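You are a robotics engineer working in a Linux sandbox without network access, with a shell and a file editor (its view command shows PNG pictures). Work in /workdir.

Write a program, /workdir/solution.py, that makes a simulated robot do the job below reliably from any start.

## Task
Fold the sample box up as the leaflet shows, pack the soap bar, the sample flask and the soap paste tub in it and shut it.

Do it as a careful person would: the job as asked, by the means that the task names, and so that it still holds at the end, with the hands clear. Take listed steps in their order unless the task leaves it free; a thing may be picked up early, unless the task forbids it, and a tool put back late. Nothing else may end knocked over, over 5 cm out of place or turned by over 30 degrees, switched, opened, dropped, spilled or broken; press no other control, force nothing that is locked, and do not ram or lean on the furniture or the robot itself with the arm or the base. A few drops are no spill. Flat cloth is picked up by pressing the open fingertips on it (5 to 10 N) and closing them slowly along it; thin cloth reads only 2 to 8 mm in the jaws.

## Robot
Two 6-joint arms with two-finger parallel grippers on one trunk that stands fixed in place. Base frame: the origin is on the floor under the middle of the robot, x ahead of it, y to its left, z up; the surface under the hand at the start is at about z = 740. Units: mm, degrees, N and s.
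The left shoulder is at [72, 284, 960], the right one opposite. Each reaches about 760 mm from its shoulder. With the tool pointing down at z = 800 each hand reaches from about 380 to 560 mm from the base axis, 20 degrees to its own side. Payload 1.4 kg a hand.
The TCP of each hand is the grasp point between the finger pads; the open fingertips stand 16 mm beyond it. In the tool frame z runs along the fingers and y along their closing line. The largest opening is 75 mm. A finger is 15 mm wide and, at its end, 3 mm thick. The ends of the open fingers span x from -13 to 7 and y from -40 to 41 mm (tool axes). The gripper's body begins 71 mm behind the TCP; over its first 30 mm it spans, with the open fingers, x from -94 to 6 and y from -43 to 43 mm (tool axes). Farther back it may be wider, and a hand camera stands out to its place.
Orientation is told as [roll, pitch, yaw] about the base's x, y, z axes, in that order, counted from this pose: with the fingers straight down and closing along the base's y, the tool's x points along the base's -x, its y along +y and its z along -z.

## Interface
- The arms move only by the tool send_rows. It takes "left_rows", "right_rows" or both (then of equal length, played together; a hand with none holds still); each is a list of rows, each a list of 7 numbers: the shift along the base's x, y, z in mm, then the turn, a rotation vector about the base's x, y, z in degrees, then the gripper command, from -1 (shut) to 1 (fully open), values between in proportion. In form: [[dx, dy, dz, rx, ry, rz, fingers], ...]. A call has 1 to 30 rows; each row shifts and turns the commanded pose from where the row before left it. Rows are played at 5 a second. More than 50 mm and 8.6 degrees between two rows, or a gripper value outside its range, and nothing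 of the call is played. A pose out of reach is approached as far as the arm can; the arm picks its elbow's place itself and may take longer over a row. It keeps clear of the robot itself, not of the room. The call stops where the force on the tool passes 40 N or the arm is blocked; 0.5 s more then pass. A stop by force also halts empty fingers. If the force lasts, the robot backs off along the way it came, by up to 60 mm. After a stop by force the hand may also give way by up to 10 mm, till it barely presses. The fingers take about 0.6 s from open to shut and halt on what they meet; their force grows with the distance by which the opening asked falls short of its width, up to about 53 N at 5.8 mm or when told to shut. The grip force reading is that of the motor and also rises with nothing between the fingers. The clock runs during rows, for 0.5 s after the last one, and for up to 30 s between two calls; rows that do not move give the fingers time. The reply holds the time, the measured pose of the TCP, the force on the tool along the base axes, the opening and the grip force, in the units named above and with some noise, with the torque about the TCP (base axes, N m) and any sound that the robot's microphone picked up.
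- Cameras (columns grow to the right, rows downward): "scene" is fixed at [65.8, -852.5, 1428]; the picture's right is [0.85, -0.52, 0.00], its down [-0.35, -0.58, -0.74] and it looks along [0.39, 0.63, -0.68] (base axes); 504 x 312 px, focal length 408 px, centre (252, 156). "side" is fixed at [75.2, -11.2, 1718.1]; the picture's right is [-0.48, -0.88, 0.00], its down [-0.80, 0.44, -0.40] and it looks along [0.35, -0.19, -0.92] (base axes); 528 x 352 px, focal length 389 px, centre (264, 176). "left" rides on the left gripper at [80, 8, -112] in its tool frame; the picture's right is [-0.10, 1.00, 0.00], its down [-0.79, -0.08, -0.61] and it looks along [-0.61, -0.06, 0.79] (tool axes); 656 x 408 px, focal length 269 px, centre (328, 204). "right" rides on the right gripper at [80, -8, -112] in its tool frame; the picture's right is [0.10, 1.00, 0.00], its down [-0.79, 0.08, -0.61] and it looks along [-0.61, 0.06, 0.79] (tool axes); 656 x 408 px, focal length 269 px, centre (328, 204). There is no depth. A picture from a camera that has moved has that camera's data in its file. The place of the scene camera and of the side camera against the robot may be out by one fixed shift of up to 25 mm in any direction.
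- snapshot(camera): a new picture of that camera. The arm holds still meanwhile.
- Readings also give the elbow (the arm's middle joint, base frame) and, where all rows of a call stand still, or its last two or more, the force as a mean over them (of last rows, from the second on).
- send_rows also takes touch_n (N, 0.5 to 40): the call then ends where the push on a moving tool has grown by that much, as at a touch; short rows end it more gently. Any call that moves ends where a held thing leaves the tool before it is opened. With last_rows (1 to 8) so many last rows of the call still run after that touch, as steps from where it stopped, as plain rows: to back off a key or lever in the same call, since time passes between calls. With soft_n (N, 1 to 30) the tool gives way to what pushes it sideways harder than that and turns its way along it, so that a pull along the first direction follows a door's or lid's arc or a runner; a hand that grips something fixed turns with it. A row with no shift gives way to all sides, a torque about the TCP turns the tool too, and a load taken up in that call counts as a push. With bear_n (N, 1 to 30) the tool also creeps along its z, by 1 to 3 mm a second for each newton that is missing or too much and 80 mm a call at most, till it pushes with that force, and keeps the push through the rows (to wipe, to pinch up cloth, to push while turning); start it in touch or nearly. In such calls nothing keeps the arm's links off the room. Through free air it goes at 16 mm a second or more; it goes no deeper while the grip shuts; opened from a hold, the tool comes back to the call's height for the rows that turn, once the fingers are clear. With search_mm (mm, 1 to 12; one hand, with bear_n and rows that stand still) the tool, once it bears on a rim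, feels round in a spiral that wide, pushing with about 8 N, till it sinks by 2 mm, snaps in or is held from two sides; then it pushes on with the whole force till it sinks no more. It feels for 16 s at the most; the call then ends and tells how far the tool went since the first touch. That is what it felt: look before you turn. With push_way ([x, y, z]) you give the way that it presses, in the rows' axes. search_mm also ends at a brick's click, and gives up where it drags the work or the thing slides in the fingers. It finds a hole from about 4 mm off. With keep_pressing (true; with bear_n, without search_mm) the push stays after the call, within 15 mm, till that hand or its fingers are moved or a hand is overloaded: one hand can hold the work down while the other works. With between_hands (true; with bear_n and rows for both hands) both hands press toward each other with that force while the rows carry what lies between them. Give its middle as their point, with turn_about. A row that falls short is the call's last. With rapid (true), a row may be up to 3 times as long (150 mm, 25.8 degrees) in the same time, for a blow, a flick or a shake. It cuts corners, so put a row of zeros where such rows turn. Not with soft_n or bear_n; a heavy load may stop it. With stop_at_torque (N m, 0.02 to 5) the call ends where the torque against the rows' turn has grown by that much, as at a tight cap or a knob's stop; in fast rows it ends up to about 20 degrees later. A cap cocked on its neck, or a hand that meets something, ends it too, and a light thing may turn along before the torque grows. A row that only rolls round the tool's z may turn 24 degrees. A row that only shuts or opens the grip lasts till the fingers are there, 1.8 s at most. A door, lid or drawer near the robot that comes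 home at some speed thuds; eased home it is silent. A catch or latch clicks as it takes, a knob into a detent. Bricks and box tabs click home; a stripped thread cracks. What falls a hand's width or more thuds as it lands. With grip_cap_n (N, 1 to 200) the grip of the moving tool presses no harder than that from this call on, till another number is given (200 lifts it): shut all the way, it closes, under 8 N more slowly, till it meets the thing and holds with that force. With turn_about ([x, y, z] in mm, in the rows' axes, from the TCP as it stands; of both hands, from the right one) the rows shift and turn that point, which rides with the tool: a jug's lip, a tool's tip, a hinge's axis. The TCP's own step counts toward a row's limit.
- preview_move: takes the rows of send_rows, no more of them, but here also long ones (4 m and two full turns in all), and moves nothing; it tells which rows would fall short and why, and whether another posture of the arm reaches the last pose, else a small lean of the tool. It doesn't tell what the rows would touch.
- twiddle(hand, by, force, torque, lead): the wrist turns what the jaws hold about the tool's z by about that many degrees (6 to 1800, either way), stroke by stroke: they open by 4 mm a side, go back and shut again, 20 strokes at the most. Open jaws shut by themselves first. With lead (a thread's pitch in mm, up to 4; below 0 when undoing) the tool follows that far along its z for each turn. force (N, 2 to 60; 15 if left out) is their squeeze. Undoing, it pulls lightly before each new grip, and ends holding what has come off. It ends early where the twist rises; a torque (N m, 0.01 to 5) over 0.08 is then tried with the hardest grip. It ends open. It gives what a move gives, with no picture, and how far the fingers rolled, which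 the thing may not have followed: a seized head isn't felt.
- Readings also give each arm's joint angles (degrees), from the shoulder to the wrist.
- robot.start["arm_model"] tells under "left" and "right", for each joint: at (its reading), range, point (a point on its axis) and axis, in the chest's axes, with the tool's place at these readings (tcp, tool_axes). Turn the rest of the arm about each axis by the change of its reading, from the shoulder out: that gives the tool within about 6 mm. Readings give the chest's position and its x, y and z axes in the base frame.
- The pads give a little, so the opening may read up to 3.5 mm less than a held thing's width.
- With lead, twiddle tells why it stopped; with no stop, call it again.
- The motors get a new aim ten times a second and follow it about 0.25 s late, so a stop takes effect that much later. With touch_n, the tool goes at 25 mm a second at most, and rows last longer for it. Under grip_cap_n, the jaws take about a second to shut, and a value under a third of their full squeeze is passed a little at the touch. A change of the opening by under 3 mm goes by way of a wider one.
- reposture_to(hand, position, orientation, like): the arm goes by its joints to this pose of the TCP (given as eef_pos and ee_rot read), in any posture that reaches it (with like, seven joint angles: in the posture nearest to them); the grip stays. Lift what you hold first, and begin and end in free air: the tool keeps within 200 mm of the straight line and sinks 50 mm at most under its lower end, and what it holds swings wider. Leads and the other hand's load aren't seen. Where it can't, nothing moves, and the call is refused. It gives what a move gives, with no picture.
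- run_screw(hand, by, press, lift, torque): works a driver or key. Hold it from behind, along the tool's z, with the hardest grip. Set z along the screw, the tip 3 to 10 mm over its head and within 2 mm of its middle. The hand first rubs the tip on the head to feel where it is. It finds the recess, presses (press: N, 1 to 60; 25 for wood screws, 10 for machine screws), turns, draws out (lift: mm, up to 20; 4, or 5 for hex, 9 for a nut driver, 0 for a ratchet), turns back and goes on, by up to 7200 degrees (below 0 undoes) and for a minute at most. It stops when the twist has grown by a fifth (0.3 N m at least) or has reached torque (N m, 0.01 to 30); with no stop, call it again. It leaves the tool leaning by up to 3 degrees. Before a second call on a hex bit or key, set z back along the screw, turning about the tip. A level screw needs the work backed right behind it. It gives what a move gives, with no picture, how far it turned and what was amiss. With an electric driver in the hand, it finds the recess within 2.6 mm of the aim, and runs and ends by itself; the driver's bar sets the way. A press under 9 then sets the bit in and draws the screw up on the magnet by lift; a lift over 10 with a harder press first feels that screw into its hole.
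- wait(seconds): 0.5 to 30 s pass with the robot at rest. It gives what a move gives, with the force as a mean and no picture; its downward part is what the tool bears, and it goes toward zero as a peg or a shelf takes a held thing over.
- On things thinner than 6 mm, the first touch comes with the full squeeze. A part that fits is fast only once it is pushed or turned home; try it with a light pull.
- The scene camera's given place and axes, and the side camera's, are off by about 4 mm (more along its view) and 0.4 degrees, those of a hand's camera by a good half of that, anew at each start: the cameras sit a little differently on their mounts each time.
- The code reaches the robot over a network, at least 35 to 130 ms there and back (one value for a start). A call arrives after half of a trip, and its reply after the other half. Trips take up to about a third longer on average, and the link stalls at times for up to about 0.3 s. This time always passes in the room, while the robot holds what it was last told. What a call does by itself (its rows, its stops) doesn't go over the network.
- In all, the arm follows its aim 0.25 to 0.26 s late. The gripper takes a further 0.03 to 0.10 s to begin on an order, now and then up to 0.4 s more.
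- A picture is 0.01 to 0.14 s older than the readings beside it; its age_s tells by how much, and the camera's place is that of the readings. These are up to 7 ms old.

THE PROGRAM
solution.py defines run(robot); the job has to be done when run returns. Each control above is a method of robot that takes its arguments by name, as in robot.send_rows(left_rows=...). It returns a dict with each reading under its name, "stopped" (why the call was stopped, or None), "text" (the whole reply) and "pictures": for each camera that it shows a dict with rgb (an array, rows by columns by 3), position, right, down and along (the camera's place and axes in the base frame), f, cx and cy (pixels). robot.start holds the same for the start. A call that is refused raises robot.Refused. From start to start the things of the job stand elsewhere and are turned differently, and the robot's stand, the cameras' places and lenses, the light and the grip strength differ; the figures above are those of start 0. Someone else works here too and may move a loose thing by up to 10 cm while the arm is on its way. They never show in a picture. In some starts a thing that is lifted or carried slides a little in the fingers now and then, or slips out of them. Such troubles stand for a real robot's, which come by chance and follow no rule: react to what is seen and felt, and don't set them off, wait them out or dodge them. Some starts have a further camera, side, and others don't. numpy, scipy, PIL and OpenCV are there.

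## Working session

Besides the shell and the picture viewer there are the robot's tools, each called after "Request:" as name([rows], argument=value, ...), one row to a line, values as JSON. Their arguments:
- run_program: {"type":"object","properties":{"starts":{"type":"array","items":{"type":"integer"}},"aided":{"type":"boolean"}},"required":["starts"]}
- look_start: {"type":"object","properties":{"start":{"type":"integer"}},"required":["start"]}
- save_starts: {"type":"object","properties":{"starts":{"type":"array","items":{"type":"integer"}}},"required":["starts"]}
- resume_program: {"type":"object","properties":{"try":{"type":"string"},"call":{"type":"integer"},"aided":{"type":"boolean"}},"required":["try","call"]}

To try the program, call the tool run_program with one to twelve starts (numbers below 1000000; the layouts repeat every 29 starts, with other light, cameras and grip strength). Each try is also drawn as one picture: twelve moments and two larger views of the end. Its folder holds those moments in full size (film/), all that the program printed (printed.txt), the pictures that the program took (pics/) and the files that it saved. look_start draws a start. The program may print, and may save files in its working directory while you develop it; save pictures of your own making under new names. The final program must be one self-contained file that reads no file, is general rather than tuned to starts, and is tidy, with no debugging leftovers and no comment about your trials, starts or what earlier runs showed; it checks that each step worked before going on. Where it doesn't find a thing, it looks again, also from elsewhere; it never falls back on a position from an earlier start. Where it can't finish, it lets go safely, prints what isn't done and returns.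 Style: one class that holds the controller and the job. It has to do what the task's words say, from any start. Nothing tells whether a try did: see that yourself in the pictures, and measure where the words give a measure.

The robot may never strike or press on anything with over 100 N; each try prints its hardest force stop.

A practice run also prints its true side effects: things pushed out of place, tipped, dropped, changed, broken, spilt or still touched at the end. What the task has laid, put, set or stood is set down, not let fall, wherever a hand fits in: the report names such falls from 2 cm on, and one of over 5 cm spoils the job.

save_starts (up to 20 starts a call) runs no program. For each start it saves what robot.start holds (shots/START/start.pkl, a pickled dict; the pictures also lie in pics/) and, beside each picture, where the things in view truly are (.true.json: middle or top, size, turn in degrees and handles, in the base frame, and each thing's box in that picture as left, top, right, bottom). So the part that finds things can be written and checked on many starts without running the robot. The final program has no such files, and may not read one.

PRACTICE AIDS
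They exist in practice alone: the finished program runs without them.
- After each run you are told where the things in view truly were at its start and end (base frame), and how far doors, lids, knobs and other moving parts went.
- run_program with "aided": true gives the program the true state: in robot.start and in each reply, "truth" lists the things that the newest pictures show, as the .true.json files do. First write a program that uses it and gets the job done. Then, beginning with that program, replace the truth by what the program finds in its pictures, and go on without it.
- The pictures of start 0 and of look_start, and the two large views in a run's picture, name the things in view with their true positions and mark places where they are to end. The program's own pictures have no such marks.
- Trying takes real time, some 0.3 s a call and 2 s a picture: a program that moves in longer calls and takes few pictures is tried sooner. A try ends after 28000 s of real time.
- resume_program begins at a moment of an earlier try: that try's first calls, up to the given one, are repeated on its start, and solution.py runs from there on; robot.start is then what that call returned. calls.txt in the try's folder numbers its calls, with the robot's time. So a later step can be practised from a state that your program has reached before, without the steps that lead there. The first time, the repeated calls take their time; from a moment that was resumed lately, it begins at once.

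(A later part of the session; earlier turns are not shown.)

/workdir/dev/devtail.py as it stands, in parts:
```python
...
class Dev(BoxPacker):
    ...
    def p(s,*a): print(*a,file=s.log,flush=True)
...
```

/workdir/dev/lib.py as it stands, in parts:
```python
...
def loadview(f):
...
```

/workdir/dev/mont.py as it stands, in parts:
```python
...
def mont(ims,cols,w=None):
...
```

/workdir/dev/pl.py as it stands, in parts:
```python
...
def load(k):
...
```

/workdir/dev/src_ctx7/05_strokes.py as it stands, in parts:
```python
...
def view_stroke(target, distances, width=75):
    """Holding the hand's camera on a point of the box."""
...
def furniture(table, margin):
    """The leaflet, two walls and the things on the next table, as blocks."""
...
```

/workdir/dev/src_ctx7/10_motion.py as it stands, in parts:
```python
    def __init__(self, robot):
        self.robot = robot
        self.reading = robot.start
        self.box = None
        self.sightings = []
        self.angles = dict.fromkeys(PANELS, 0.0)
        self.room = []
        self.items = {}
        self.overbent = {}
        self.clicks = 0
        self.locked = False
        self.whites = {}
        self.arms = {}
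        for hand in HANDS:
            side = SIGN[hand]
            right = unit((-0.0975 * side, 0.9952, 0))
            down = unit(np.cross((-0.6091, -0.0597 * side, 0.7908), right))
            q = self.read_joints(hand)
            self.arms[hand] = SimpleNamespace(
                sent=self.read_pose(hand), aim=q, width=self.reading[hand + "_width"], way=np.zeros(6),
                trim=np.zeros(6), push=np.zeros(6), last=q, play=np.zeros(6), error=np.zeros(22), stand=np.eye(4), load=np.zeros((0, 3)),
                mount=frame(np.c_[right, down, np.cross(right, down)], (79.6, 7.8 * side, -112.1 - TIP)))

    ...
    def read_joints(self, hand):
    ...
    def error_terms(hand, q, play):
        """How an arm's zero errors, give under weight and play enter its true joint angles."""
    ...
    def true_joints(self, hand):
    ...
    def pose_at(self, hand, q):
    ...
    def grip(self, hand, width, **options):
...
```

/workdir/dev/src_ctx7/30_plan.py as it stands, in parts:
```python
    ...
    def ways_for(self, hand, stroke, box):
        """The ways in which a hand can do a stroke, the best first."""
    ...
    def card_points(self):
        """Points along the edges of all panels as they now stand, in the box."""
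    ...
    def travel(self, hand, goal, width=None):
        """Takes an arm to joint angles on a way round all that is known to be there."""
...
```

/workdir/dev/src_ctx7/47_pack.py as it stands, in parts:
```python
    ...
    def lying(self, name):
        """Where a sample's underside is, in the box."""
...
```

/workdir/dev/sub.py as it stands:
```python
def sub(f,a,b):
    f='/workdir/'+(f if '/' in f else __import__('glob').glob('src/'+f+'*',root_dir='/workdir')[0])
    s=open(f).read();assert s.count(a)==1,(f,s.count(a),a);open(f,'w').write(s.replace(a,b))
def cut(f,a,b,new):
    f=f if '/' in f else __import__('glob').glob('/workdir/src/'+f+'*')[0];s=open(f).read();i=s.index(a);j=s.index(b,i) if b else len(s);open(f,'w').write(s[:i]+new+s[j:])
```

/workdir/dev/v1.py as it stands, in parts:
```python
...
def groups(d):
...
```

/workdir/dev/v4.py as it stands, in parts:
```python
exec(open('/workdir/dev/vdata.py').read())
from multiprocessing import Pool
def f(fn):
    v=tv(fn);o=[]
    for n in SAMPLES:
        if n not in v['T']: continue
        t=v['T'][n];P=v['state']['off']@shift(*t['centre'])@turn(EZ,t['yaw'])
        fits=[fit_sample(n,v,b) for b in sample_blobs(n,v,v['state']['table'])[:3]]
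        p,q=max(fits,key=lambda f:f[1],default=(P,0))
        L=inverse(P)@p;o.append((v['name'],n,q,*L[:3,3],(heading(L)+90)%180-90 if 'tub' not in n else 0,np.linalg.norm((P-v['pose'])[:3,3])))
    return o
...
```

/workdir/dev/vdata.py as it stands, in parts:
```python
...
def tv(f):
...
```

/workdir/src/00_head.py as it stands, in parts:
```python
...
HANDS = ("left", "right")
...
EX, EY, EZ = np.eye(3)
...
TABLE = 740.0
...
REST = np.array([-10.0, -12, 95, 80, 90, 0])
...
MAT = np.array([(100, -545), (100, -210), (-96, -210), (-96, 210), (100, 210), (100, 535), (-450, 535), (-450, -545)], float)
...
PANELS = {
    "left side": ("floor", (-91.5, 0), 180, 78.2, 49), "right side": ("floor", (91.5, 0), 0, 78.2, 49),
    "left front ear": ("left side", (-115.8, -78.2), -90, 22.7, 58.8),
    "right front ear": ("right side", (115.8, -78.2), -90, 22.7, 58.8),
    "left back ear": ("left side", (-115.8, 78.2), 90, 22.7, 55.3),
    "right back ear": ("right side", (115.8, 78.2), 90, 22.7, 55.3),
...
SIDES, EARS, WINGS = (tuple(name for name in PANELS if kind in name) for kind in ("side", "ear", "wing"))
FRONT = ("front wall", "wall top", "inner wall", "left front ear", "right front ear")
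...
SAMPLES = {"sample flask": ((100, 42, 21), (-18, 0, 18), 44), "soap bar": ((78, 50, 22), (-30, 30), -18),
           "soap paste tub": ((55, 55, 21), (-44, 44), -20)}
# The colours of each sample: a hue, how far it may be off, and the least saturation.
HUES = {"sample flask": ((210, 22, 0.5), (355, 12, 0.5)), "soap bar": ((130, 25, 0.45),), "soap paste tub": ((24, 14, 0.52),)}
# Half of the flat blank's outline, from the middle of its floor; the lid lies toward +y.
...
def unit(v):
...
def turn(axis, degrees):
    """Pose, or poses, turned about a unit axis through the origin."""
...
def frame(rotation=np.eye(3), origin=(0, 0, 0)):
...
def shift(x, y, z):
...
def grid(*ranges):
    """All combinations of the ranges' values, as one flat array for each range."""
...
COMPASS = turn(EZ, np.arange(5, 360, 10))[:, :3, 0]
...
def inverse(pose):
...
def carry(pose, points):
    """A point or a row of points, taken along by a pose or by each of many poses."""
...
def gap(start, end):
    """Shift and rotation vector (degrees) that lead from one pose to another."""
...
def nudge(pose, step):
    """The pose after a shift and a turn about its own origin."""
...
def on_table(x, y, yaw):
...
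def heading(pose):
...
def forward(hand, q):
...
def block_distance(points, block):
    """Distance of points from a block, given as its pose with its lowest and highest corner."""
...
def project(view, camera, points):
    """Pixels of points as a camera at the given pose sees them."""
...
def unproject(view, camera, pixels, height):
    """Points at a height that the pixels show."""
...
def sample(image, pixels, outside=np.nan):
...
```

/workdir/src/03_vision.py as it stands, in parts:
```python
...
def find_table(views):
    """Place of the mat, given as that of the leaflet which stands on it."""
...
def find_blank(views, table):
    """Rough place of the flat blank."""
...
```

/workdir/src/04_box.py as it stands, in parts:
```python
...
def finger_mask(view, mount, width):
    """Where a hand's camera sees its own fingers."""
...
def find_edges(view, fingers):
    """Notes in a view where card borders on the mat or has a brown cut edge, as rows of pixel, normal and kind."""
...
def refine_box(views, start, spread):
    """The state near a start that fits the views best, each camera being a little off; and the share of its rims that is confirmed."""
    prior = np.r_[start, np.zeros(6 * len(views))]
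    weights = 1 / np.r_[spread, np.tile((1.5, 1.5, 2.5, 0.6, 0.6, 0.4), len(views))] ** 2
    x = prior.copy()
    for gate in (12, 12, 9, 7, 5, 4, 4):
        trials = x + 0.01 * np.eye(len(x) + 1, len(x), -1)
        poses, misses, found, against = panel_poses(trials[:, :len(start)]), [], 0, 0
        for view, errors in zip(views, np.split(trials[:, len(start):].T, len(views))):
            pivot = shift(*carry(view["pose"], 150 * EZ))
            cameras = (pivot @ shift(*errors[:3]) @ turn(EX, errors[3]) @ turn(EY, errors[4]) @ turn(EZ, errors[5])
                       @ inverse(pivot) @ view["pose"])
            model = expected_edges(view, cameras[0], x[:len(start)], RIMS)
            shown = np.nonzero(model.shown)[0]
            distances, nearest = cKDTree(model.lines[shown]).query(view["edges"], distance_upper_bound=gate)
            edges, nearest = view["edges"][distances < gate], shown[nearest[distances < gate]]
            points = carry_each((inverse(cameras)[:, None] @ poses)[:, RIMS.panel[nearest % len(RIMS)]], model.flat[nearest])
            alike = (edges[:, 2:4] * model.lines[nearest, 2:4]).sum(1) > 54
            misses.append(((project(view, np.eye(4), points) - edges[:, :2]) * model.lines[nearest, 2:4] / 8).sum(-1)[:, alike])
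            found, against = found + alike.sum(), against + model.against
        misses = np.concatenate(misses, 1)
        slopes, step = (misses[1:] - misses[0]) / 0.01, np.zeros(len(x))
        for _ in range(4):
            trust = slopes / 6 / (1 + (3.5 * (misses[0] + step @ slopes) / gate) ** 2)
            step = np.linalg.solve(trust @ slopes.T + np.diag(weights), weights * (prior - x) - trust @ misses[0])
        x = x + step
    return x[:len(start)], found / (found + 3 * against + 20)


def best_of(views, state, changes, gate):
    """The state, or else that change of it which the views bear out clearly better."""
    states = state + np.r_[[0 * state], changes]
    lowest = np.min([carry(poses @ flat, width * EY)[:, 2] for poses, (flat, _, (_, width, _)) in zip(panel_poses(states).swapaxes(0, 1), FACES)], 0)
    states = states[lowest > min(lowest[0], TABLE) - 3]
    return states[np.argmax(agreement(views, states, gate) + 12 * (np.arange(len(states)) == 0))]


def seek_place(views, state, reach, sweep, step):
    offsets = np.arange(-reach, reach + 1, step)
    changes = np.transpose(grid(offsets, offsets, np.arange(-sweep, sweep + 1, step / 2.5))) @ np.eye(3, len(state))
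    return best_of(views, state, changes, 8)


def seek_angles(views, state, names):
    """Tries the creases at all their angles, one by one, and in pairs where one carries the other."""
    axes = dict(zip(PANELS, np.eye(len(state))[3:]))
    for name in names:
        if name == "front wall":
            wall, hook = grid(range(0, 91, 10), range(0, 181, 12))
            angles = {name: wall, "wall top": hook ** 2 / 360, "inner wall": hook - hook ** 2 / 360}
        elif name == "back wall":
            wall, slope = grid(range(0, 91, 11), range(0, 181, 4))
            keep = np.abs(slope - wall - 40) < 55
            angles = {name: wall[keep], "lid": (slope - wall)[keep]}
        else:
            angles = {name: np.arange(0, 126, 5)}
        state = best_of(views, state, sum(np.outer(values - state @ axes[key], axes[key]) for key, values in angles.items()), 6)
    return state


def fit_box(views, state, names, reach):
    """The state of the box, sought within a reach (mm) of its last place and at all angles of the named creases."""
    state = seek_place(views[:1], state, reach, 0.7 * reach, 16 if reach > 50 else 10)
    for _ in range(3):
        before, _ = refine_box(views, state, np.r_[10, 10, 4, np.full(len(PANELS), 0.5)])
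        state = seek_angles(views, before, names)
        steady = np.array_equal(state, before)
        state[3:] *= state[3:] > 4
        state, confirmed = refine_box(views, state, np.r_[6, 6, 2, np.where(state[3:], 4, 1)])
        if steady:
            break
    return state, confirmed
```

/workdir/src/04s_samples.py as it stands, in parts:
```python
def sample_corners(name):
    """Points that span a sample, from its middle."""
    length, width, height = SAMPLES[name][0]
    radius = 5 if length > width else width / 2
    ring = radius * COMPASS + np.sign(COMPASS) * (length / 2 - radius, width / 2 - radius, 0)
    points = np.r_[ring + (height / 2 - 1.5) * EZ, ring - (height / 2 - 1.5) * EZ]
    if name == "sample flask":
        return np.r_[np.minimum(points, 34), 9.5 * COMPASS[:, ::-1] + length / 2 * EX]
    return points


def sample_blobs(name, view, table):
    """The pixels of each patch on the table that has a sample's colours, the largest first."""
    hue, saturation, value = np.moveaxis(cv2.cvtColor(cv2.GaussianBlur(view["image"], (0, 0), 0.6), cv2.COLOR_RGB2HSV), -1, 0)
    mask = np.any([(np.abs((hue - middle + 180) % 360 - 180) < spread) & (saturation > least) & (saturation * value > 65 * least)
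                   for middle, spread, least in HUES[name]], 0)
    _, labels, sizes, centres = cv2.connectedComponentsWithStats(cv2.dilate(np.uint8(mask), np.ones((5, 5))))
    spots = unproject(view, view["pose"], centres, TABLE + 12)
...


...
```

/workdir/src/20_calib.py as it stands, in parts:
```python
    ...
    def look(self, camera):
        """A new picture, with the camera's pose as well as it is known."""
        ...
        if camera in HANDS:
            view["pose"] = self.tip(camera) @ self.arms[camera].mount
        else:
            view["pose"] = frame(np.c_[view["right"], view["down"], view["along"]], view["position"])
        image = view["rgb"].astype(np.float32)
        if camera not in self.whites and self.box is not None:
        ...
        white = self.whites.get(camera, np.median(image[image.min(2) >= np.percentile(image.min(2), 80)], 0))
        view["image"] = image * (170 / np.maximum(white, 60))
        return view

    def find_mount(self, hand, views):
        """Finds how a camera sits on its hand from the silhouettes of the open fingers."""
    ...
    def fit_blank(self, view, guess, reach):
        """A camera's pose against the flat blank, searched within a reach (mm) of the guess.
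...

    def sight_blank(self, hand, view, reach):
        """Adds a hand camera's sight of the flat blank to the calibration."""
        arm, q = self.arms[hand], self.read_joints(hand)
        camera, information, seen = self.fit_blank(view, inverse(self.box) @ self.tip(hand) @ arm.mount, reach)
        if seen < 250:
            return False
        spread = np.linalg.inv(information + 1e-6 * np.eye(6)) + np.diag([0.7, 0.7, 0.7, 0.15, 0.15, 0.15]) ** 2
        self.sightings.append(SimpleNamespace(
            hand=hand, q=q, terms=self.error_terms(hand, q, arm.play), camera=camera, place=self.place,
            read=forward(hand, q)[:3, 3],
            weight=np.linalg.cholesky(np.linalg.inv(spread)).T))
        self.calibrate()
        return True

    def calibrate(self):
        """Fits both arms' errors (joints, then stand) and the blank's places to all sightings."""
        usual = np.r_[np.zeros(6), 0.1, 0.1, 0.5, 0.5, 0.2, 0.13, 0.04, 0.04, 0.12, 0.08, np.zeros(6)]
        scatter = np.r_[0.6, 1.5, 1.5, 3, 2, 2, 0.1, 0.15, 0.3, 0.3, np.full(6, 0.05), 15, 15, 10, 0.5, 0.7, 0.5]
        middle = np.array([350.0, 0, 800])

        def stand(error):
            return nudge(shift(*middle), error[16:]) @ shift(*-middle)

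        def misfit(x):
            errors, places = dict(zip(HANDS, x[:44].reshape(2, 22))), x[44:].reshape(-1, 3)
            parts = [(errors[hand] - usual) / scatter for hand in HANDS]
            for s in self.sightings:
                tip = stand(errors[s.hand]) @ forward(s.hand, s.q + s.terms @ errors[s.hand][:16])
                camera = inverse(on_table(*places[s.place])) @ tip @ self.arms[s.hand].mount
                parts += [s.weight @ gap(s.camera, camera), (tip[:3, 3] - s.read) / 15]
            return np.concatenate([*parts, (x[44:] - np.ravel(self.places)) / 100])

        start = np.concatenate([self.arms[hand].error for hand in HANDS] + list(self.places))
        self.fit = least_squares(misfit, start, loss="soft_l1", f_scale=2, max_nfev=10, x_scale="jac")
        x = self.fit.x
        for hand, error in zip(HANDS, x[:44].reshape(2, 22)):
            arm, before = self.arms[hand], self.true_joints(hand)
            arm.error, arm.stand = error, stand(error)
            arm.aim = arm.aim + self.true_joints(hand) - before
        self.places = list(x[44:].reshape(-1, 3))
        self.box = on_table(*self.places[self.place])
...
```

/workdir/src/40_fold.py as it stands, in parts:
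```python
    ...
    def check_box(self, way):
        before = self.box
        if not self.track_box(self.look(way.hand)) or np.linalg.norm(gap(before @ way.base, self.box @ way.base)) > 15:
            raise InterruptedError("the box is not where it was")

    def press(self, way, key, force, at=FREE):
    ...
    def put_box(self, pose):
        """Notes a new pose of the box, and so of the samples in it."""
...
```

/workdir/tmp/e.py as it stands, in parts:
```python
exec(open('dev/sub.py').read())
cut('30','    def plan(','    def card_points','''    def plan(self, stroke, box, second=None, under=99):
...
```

View /workdir/tmp/a.png

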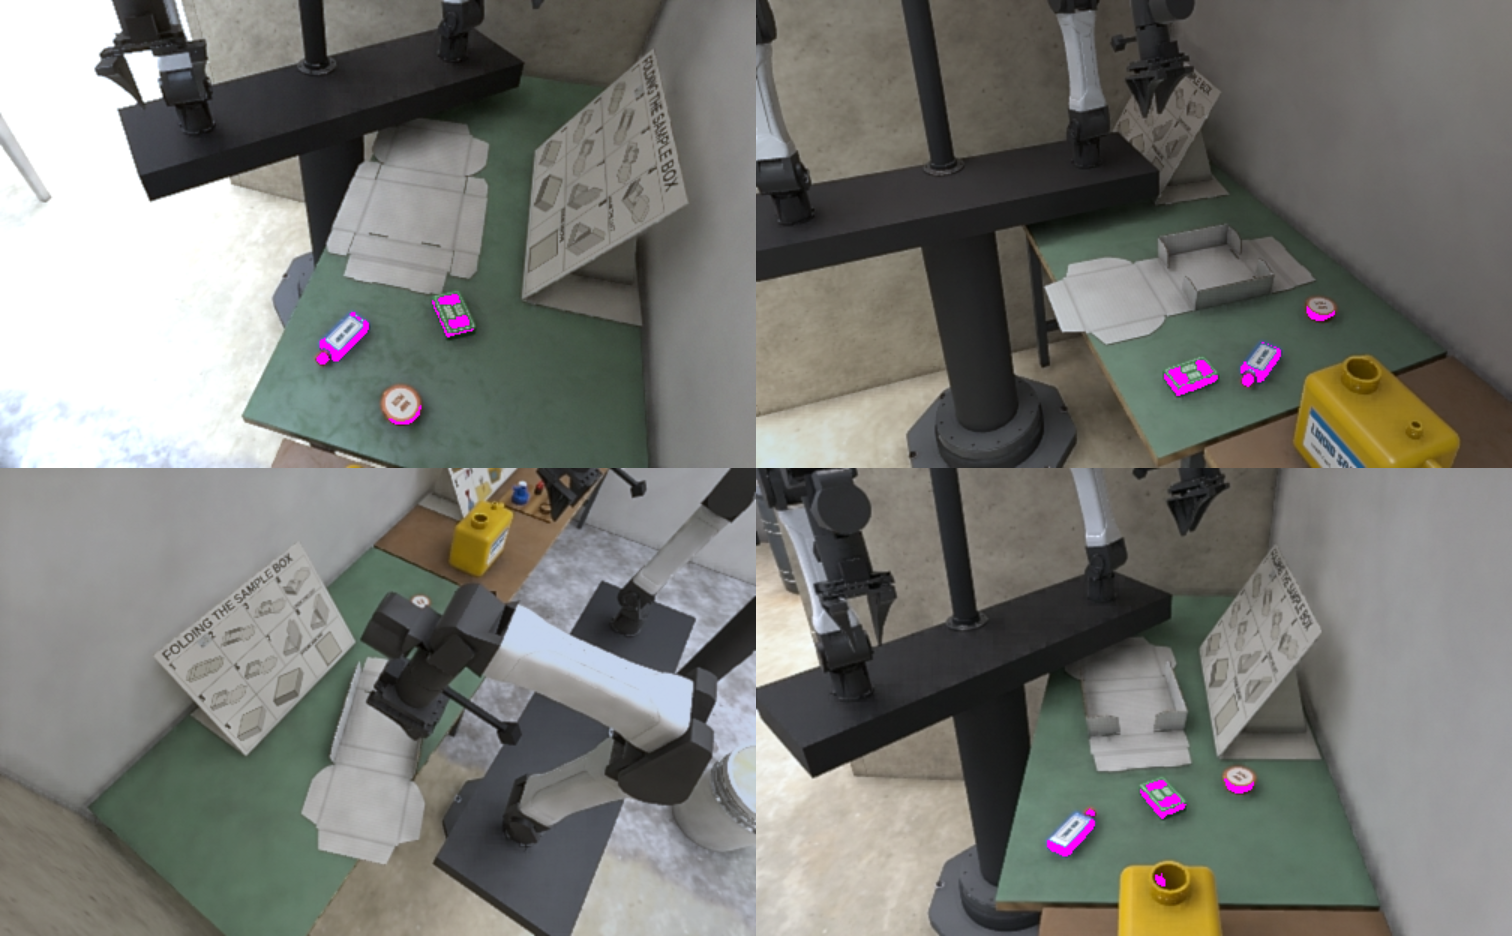

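```bash
cd /workdir; python3 - <<'E'
exec(open('dev/sub.py').read())
cut('04s','def sample_blobs',None,'''def sample_patches(name, view, table):
    """The pixels of the largest patches on the table that have a sample's colours."""
    hue, saturation, value = np.moveaxis(cv2.cvtColor(cv2.GaussianBlur(view["image"], (0, 0), 0.6), cv2.COLOR_RGB2HSV), -1, 0)
    mask = np.any([(np.abs((hue - middle + 180) % 360 - 180) < spread) & (saturation > least) & (saturation * value > 65 * least)
                   for middle, spread, least in HUES[name]], 0)
    _, labels, sizes, centres = cv2.connectedComponentsWithStats(cv2.dilate(np.uint8(mask), np.ones((5, 5))))
    spots = unproject(view, view["pose"], centres, TABLE + 12)
    likely = ((block_distance(spots, (table, (*MAT.min(0), -99), (*MAT.max(0), 99))) < 5) & (sizes[:, 4] > 90)
              & (unit(view["pose"][:3, 3] - spots)[:, 2] > 0.42))
    return [np.argwhere(mask & (labels == i))[:, ::-1] for i in np.argsort(-sizes[:, 4]) if i and likely[i]][:3]


def fit_sample(name, view, patch):
    """The pose in which a sample's silhouette spans a patch of its colours, and the share of the silhouette that then fits."""
    reaches, corners = patch @ COMPASS[:, :2].T, sample_corners(name)
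    clear = sample(view["covered"], patch[reaches.argmax(0)] + 3 * COMPASS[:, :2], 1) == 0
    middle = unproject(view, view["pose"], patch.mean(0), TABLE + 12)
    scale = 0.6 + 2 * view["f"] / np.linalg.norm(view["pose"][:3, 3] - middle)

    def pose(x, yaw, height):
        return on_table(*(middle[:2] + x[:2]), yaw + x[2]) @ shift(0, 0, SAMPLES[name][0][2] / 2 + height)

    def misfit(x, *start):
        lack = (project(view, view["pose"], carry(pose(x, *start), corners)) @ COMPASS[:, :2].T).max(0) - reaches.max(0) - 0.8
        return np.r_[np.where(clear, lack, np.minimum(lack, 0)) / scale, x / 30]

    fits = [(least_squares(misfit, np.zeros(3), args=start, loss="cauchy", max_nfev=15), start) for start in zip(*grid(range(0, 360, 60), (0, 24)))]
    fit, start = min(fits, key=lambda fit: fit[0].cost * (1 + fit[1][1] / 12))
    return pose(fit.x, *start), np.mean(clear & (np.abs(fit.fun[:-3]) < 1.2))


''')
sub('00','((24, 14, 0.52),)','((22, 11, 0.45),)')
sub('dev/v4.py','sample_blobs','sample_patches')
E
time python3 dev/v4.py 084; python3 - <<'E'
exec(open('dev/lib.py').read())
for d in sorted(glob.glob('runs/08[34]*')):
    last={};o=[]
    for f in sorted(glob.glob(d+'/v*.pkl')):
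        v=pickle.load(open(f,'rb'))
        for t in v['seen']:
            if t['name'] in (*SAMPLES,'box folding leaflet'):
                c=np.array(t['centre'])
                if t['name'] in last and np.linalg.norm(c-last[t['name']])>8: o.append((os.path.basename(f)[:4],t['name'][-4:],int(np.linalg.norm(c-last[t['name']]))))
                last[t['name']]=c
    print(d,o)
E
```

```text
sample flask 1 148 q [ 18   0   0   0   0 130] mean [-0.5  1.4  0.5  0.2] std [1.6 2.6 0.  0.8]
      084_start1/v156_scene [   0.8   -0.5    5.6    0.5    2.  1042.8]
      084_start1/v124_scene [   0.8   -0.6    5.4    0.5    2.2 1042.8]
      084_start1/v177_scene [   0.9   -0.7    5.4    0.5    1.9 1042.8]
sample flask 0 288 q [208   1  33  31  14   1] mean [2.6 1.1 0.5 1.9] std [2.2 1.4 0.  3.1]
      084_start2/v315_left [  0.5  -8.1  16.1   0.5  44.7 299.5]
      084_start11/v286_left [  0.6   1.9   5.8   0.5 -28.2 420.8]
      084_start2/v354_left [  0.5   7.3 -14.    0.5 -20.3 368.5]
soap bar 1 148 q [18  0  0 35 66 29] mean [-0.6  0.2  0.   1.6] std [1.6 2.1 0.  3. ]
      084_start23/v191_scene [   0.7   -1.4   -0.6    0.     8.  1083. ]
      084_start23/v137_scene [   0.7   -0.8   -0.5    0.     8.  1083. ]
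      084_start23/v058_scene [   0.7   -0.8   -0.3    0.     8.  1083. ]
soap bar 0 288 q [191   8  29  50   9   1] mean [-1.2 -2.3  0.  -2.2] std [3.7 3.4 0.  2.9]
      084_start23/v142_left [  0.5  -0.8   9.6   0.   87.4 367.9]
      084_start0/v126_right [  0.7  -4.4 -11.1   0.   -8.2 413.7]
      084_start13/v247_left [  0.5   3.    1.6   0.    8.2 467.5]
soap paste tub 1 148 q [18  0  0  0 55 75] mean [-0.9 -1.2  0.5  0. ] std [2.6 3.1 0.  0. ]
      084_start0/v182_scene [  0.9  -3.2  -7.1   0.5   0.  868.8]
      084_start0/v470_scene [  0.9  -3.3  -7.1   0.5   0.  868.8]
      084_start0/v036_scene [  0.9  -3.2  -7.    0.5   0.  868.8]
soap paste tub 0 288 q [199  26  12   7   8  36] mean [1.6 0.3 0.5 0. ] std [2.2 2.2 0.  0. ]
      084_start17/v103_left [  0.5  -0.3  -6.9   0.5   0.  339.1]
      084_start11/v169_left [  0.5   5.4   3.3   0.5   0.  449.9]
      084_start2/v354_left [  0.8   5.3   0.1   0.5   0.  416.1]
runs/083_start4 []
runs/084_start0 []
runs/084_start1 []
runs/084_start11 []
runs/084_start13 []
runs/084_start17 []
runs/084_start2 [('v210', ' bar', 46), ('v210', 'flet', 20), ('v260', ' bar', 102), ('v260', ' tub', 63), ('v310', ' bar', 37)]
runs/084_start23 [('v286', ' bar', 48), ('v286', 'lask', 38), ('v286', ' tub', 68)]
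runs/084_start3 []
real	0m49.157s
user	1m25.583s
sys	0m2.188s
```

```bash
cd /workdir; cat > dev/v5.py <<'E'
exec(open('/workdir/dev/vdata.py').read())
rows={n:[] for n in SAMPLES}
fs=[f for p in sys.argv[1:] for f in glob.glob(f'/workdir/runs/{p}*/v*t.pkl') if glob.glob(os.path.dirname(f)+'/state*')]
for f in fs:
    v=loadview(f);ok=0
    for t in v['seen']:
        n=t['name']
        if n in SAMPLES:
            c=np.array(t['centre']);p=project(v,v['pose'],c);d=np.linalg.norm(c-v['pose'][:3,3]);r=70*v['f']/((c-v['pose'][:3,3])@v['pose'][:3,2])
            if not(40<p[0]<2*v['cx']-40 and 30<p[1]<260) or d>400: continue
            if not ok: find_edges(v,finger_mask(v,v['arms'][v['cam']].mount,v['reading'][v['cam']+'_width']));ok=1
            for b in sample_patches(n,v,v['state']['table'])[:1]:
                P,q=fit_sample(n,v,b);im=np.clip(v['image'],0,255).astype(np.uint8);im[b[:,1],b[:,0]]=im[b[:,1],b[:,0]]//2+np.uint8([100,0,100])
                im=cv2.warpAffine(im,np.array([[r/96,0,p[0]-r],[0,r/96,p[1]-r]]),(192,192),flags=cv2.WARP_INVERSE_MAP|1)[:,:,::-1].copy()
                cv2.polylines(im,[cv2.convexHull(np.int32((project(v,v['pose'],carry(P,sample_corners(n)))-p+r)*96/r))],True,(0,255,255))
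                e=P[:3,3]-carry(v['state']['off'],c)
                cv2.putText(im,'%.2f %d %d %d'%(q,*e),(2,12),0,0.45,(0,255,255),1);rows[n].append((d-200*q,im))
cv2.imwrite('/workdir/tmp/a.png',mont(sum([([x[1] for x in sorted(r,key=lambda x:x[0])]+[np.zeros((9,9,3),np.uint8)]*8)[:8] for r in rows.values()],[]),8))
E
python3 dev/v5.py 07[0-9] 083 084
```

```text
(no output)
```

View /workdir/tmp/a.png

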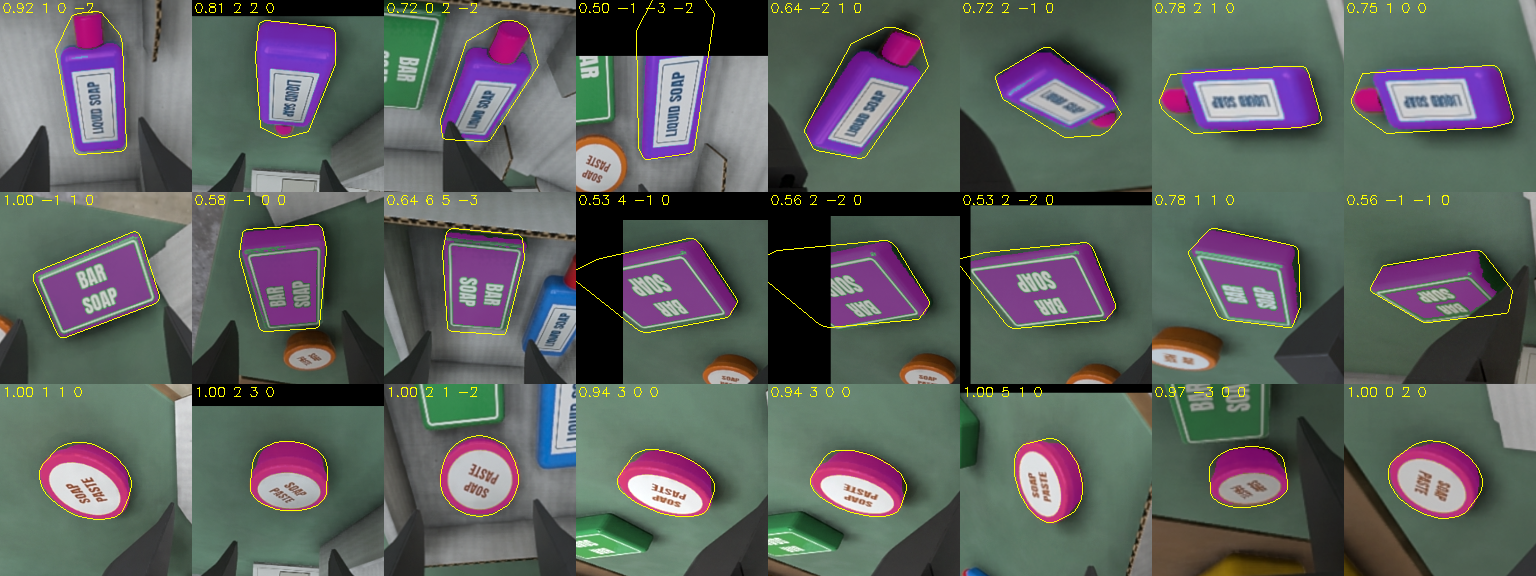

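```bash
cd /workdir; cat > src/25_track.py <<'E'
    # ---- keeping track

    def in_sight(self, hand, q, points):
        """Which points of the box a hand's camera sees past its fingers and the robot's body, and how near they are."""
        view, cameras = self.robot.start["pictures"][hand], self.pose_at(hand, q) @ self.arms[hand].mount
        points, eyes = carry(self.box, points), cameras[:, None, :3, 3]
        x, y, z = np.moveaxis(carry(inverse(cameras), points), -1, 0)
        past = points + (eyes - points) * (800 - points[:, 2:]) / (eyes - points)[..., 2:]
        seen = ((np.abs(x) * view["f"] < 0.92 * view["cx"] * z) & (np.abs(y) * view["f"] < 0.9 * view["cy"] * z)
                & (y < 0.9 * np.maximum(np.abs(x) - 0.3 * z, 0) - 0.16 * z) & (np.minimum(past, 2 * past - points)[..., 0] > 165))
        return seen * np.interp(z, (150, 400), (1, 0.6)) * np.interp(unit(eyes - points)[..., 2], (0.4, 0.85), (0.3, 1))

    def view_of(self, points, weights, distances, least=0):
        """The picture of the hand that can see most of some points of the box, and which of them it shows."""
        stroke, choices = view_stroke(np.average(points, 0, weights), distances), []
        for hand in HANDS:
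            if ways := self.ways_for(hand, stroke, self.box):
                sights = self.in_sight(hand, np.array([way.q[0] for way in ways]), points)
                choices += [(sight @ weights * (1 - way.cost / 15), way, sight) for way, sight in zip(ways, sights)]
        worth, way, sight = max(choices, key=lambda choice: choice[0], default=(0, None, None))
        if worth <= least:
            return [], False
        self.travel(way.hand, way.q[0], 75)
        view = self.look(way.hand)
        self.travel(way.hand, REST)
        return [view], sight > 0

    def box_state(self):
        return np.r_[self.box[:2, 3], heading(self.box), list(self.angles.values())]

    def track_box(self, views, focus):
        """Fits the box to views, seeking it farther off where need be; gives how sure the fit is."""
        free = [name for name in PANELS if not (self.locked and name in FRONT + SIDES)]
        fits = []
        for reach in (20, 112):
            if not fits or fits[0][1] < 0.6:
                fits.append(fit_box(views, self.box_state(), {name: 12 if name in focus else 60 for name in free}, reach))
        state, sure = max(fits, key=lambda fit: fit[1] + 0.1 * (fit is fits[0]))
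        if sure > 0.35:
            self.put_box(on_table(*state[:3]))
            self.angles.update({name: angle for name, angle in zip(PANELS, state[3:]) if name in free})
        return sure

    def observe(self, focus=()):
        """Finds where the box and the samples are and how the panels stand, most closely those in focus."""
        for _ in range(3):
            views = [self.look("scene")]
            self.track_box(views, focus)
            before, points = self.box, self.card_points()
            weights = np.repeat([1 / len(PANELS) + (name in focus) / max(len(focus), 1) for name in PANELS], len(points) / len(PANELS))
            for least in (0, 0.13 * weights.sum()):
                view, shown = self.view_of(points, weights, (200, 260, 320), least)
                views, weights = views + view, np.where(shown, 0.05, 1) * weights
            if self.track_box(views, focus) > 0.6 and np.linalg.norm(gap(before, self.box)) < 40:
                break
            focus = PANELS
            self.vary()
        for view in views:
            self.spot_samples(view)

    def sight_sample(self, name, view):
        """A sample's pose as a view shows it, and the share of its silhouette that bears this out."""
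        fits = [fit_sample(name, view, patch) for patch in sample_patches(name, view, self.table)]
        pose, share = max(fits, key=lambda fit: fit[1], default=(np.eye(4), 0))
        turned = heading(inverse(pose) @ self.items.get(name, pose))
        return pose @ turn(EZ, turned if name == "soap paste tub" else 180 * round(turned / 180)), share

    def spot_samples(self, view):
        """Notes the samples that a view shows for the first time, or clearly in another place."""
        for name in SAMPLES:
            pose, share = self.sight_sample(name, view)
            moved = np.linalg.norm(gap(self.items.get(name, np.eye(4)), pose))
            if share > 0.5 and moved > (np.linalg.norm((view["pose"] - pose)[:3, 3]) / 60 if share > 0.8 else 40):
                self.items[name] = pose

    def track_sample(self, name, view):
        pose, share = self.sight_sample(name, view)
        if share > 0.35:
            self.items[name] = pose
        return share > 0.35

    def find_sample(self, name):
        """Looks closely at a sample where it was last seen, then all over the mat."""
        x, y = grid((-330, -130), (-300, -100, -450, 150, 380))
        spots = [self.lying(name)[:3, 3]] if name in self.items else []
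        for spot in spots + list(carry(inverse(self.box) @ self.table, np.c_[x, y, 0 * x])):
            for _ in range(2):
                views, _ = self.view_of(spot + 55 * COMPASS, np.ones(len(COMPASS)), (170, 220, 280, 340))
                if not views or not self.track_sample(name, views[0]):
                    break
                if np.linalg.norm(spot - (spot := self.lying(name)[:3, 3])) < 40:
                    return
        raise InterruptedError(f"the {name} is not to be seen")

E
python3 - <<'E'
exec(open('dev/sub.py').read())
sub('04s','radius = 5 if','radius = 6 if')
sub('04s','ring = radius * COMPASS','ring = (radius - 0.6) * COMPASS')
sub('04s','np.r_[ring + (height / 2 - 1.5) * EZ, ring - (height / 2 - 1.5) * EZ]','np.r_[ring + (height / 2 - 2) * EZ, ring - (height / 2 - 2) * EZ]')
sub('04s','points, 34)','points, 28)')
sub('04_','found / (found + 3 * against + 20)','found, against')
sub('04_','''"""The state near a start that fits the views best, each camera being a little off; and the share of its rims that is confirmed."""''','''"""The state near a start that fits the views best, each camera being a little off; with the pixels for it and against it."""''')
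sub('04_','def best_of(views, state, changes, gate):','def best_of(views, state, changes, gate, margin):')
sub('04_','+ 12 * (np','+ margin * (np')
cut('04_','def seek_place','def seek_angles','')
sub('04_','def seek_angles(views, state, names):','def seek_angles(views, state, margins):')
sub('04_','    for name in names:','    for name, margin in margins.items():')
sub('04_','''        else:
            angles = {name: np.arange(0, 126, 5)}''','''        elif name in ("wall top", "inner wall", "lid"):
            continue
        else:
            angles = {name: np.arange(0, 126, 5)}''')
sub('04_','angles.items()), 6)','angles.items()), 6, margin)')
cut('04_','def fit_box',None,'''def fit_box(views, state, margins, reach):
    """The state of the box, sought within a reach (mm) of its last place and at all angles of some creases; and how sure it is."""
    offsets = np.linspace(-reach, reach, 3 + reach // 9)
    state = best_of(views, state, np.transpose(grid(offsets, offsets, np.linspace(-0.7 * reach, 0.7 * reach, 3 + reach // 5)))
                    @ np.eye(3, len(state)), 8, 12)
    for _ in range(3):
        before, *_ = refine_box(views, state, np.r_[10, 10, 4, np.full(len(PANELS), 0.5)])
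        state = seek_angles(views, before, margins)
        steady = np.array_equal(state, before)
        state[3:] *= state[3:] > 4
        state, found, against = refine_box(views, state, np.r_[6, 6, 2, np.where(state[3:], 4, 1)])
        if steady:
            break
    return state, found / (found + 3 * against + 60)


''')
# look
sub('20','''            view["pose"] = self.tip(camera) @ self.arms[camera].mount
        else:
            view["pose"] = frame(np.c_[view["right"], view["down"], view["along"]], view["position"])
''','''            view["pose"] = self.tip(camera) @ self.arms[camera].mount
        else:
            view["pose"] = frame(np.c_[view["right"], view["down"], view["along"]], view["position"] + self.scene_shift)
''')
sub('20','''        view["image"] = image * (170 / np.maximum(white, 60))
''','''        view["image"] = image * (170 / np.maximum(white, 60))
        find_edges(view, finger_mask(view, self.arms[camera].mount, self.reading[camera + "_width"]) if camera in HANDS else 0)
''')
cut('20','    def sight_blank',None,'''    def sight_blank(self, hand, view, reach):
        """Adds a hand camera's sight of the flat blank to the calibration."""
        arm, q = self.arms[hand], self.read_joints(hand)
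        camera, information, seen = self.fit_blank(view, inverse(self.box) @ self.tip(hand) @ arm.mount, reach)
        if seen > 250:
            spread = np.linalg.inv(information + 1e-6 * np.eye(6)) + np.diag([0.7, 0.7, 0.7, 0.15, 0.15, 0.15]) ** 2
            self.sightings.append(SimpleNamespace(hand=hand, q=q, terms=self.error_terms(hand, q, arm.play), camera=camera, view=view,
                                                  read=forward(hand, q)[:3, 3], weight=np.linalg.cholesky(np.linalg.inv(spread)).T))
            self.calibrate()

    def calibrate(self):
        """Fits both arms' errors (joints, then stand) and the blank's place to all sightings."""
        usual = np.r_[np.zeros(6), 0.1, 0.1, 0.5, 0.5, 0.2, 0.13, 0.04, 0.04, 0.12, 0.08, np.zeros(6)]
        scatter = np.r_[0.6, 1.5, 1.5, 3, 2, 2, 0.1, 0.15, 0.3, 0.3, np.full(6, 0.05), 15, 15, 10, 0.5, 0.7, 0.5]
        middle = np.array([350.0, 0, 800])
        start = np.concatenate([self.arms[hand].error for hand in HANDS] + [self.box_state()[:3]])

        def stand(error):
            return nudge(shift(*middle), error[16:]) @ shift(*-middle)

        def misfit(x):
            errors = dict(zip(HANDS, x[:44].reshape(2, 22)))
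            parts = [(errors[hand] - usual) / scatter for hand in HANDS]
            for s in self.sightings:
                tip = stand(errors[s.hand]) @ forward(s.hand, s.q + s.terms @ errors[s.hand][:16])
                camera = inverse(on_table(*x[44:])) @ tip @ self.arms[s.hand].mount
                parts += [s.weight @ gap(s.camera, camera), (tip[:3, 3] - s.read) / 15]
            return np.concatenate([*parts, (x - start)[44:] / 100])

        x = least_squares(misfit, start, loss="soft_l1", f_scale=2, max_nfev=10, x_scale="jac").x
        for hand, error in zip(HANDS, x[:44].reshape(2, 22)):
            arm, before = self.arms[hand], self.true_joints(hand)
            arm.error, arm.stand = error, stand(error)
            arm.aim = arm.aim + self.true_joints(hand) - before
        self.box = on_table(*x[44:])

    def circle_blank(self, hand):
        """Shows the blank to a hand's camera in postures as unlike as can be."""
        ways = self.ways_for(hand, view_stroke((0, -10, 0), (220, 280)), self.box)
        ways, used = [way for way in ways if way.cost < ways[0].cost + 1.6], []
        way = max(ways, key=lambda way: way.grip[2, 3] - 40 * way.cost, default=None)
        for _ in ways[:6]:
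            self.travel(hand, way.q[0])
            view = self.look(hand)
            if not used:
                self.find_mount(hand, [view, self.robot.start["pictures"][hand]])
            self.sight_blank(hand, view, 18 if any(s.hand == hand for s in self.sightings) else 54)
            used.append(way.q[0])
            way = max(ways, key=lambda way: np.linalg.norm((way.q - used) * (1, 1, 1, 1, 1.5, 0.7), axis=1).min())
        self.travel(hand, REST)

    def survey(self):
        """Finds the table and the blank, and calibrates both arms and the fixed camera on the blank while it lies still."""
        first = self.look("scene")
        self.room = furniture(on_table(*find_table([first])), 35)
        for hand in HANDS:
            self.travel(hand, REST, 75)
        scenes = [first, self.look("scene")]
        self.table = on_table(*find_table(scenes))
        self.room = furniture(self.table, 35)
        for _ in range(3):
            self.box, self.sightings = on_table(*find_blank(scenes[-1:], self.table)), []
            before = self.fit_blank(scenes[-1], inverse(self.box) @ first["pose"], 18)[0]
            for hand in HANDS:
                self.circle_blank(hand)
            scenes.append(self.look("scene"))
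            camera, _, seen = self.fit_blank(scenes[-1], before, 18)
            if seen > 150 and len(self.sightings) > 5 and np.linalg.norm(np.subtract(*(
                    project(first, pose, np.array([-150 * EY, 250 * EY])) for pose in (before, camera)))) < 4:
                break
        self.scene_shift = carry(self.box, 70 * EY) - carry(first["pose"] @ inverse(camera), 70 * EY)
        for view in scenes:
            view["pose"] = shift(*self.scene_shift) @ view["pose"]
        views = [dict(sighting.view, pose=self.box @ sighting.camera) for sighting in self.sightings] + scenes
        self.table = on_table(*find_table(views))
        self.room = furniture(self.table, 10)
        for view in scenes:
            self.spot_samples(view)
        for name in SAMPLES.keys() - self.items.keys():
            self.find_sample(name)

''')
sub('10','''        self.whites = {}
''','''        self.whites = {}
        self.scene_shift = np.zeros(3)
        self.variant = 0
''')
sub('40','''        before = self.box
        if not self.track_box(self.look(way.hand)) or np.linalg.norm(gap(before @ way.base, self.box @ way.base)) > 15:
            raise InterruptedError("the box is not where it was")
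''','''        """Sets the box's place right by a hand's camera; it must still be near where it was."""
        state, found, against = refine_box([self.look(way.hand)], self.box_state(), np.r_[4, 4, 2, np.full(len(PANELS), 1.5)])
        box = on_table(*state[:3])
        if against > 0.4 * found + 40 or np.linalg.norm(gap(self.box @ way.base, box @ way.base)) > 15:
            raise InterruptedError("the box is not where it was")
        self.put_box(box)
''')
E
cat > dev/v6.py <<'E'
# check_box under displacement
exec(open('/workdir/dev/v1.py').read().split('def f(')[0])
def f(a):
    g,seed=a;v=tv(g[0]);t=v['true'];rng=np.random.default_rng(seed);o=[];x0=None
    for r in (0,4,8,15,30,80):
        p=t.copy();p[:2]+=r*unit(rng.normal(size=2));p[2]+=rng.normal()*r/6
        x,fo,ag=refine_box([v],p,np.r_[4,4,2,np.full(14,1.5)])
        if x0 is None: x0=x
        tip=carry(v['pose'],150*EZ);e=np.linalg.norm(carry(on_table(*x[:3])@inverse(on_table(*x0[:3])),tip)-tip)
        o.append((fo,ag,e))
    return v['name'],np.array(o)
if __name__=='__main__':
    G=[g for d in sorted(glob.glob('/workdir/runs/%s*'%sys.argv[1])) for g in groups(d)[1]]
    R=Pool(2).map(f,list(zip(G,range(999))));A=np.array([r[1] for r in R])
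    rej=A[...,1]>.4*A[...,0]+40
    print('rejected',100*rej.mean(0));print('accepted & err>3',100*(~rej&(A[...,2]>3)).mean(0));print('accepted & err>8',100*(~rej&(A[...,2]>8)).mean(0))
    for i in np.argsort(.4*A[:,0,0]-A[:,0,1])[:5]: print(R[i][0],A[i,0])
    print('found',np.percentile(A[:,0,0],(0,5,25,50)));print(A[~rej&(A[...,2]>8)].round().astype(int).tolist()[:30])
E
python3 dev/v6.py 084
```

```text
rejected [ 0.   0.   2.1  8.6 46.4 97.9]
accepted & err>3 [ 0.   0.7  1.4 14.3 52.9  2.1]
accepted & err>8 [ 0.   0.   0.   4.3 17.9  2.1]
084_start2/v411_left [526. 159.   0.]
084_start17/v064_left [160.   0.   0.]
084_start13/v067_left [268.   25.2   0. ]
084_start0/v041_right [367.   41.8   0. ]
084_start2/v367_left [637.  146.6   0. ]
found [160.  366.9 525.2 713. ]
[[225, 37, 35], [604, 10, 9], [427, 154, 10], [601, 142, 27], [31, 44, 38], [759, 109, 16], [537, 10, 8], [558, 214, 15], [654, 66, 30], [363, 130, 71], [468, 1, 8], [388, 159, 10], [361, 132, 14], [742, 232, 27], [862, 246, 29], [414, 178, 14], [762, 66, 31], [118, 13, 28], [378, 82, 22], [685, 14, 12], [438, 16, 10], [609, 113, 17], [449, 160, 22], [305, 158, 11], [226, 128, 14], [505, 73, 30], [422, 29, 12], [523, 207, 82], [597, 27, 9], [553, 2, 9]]
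```

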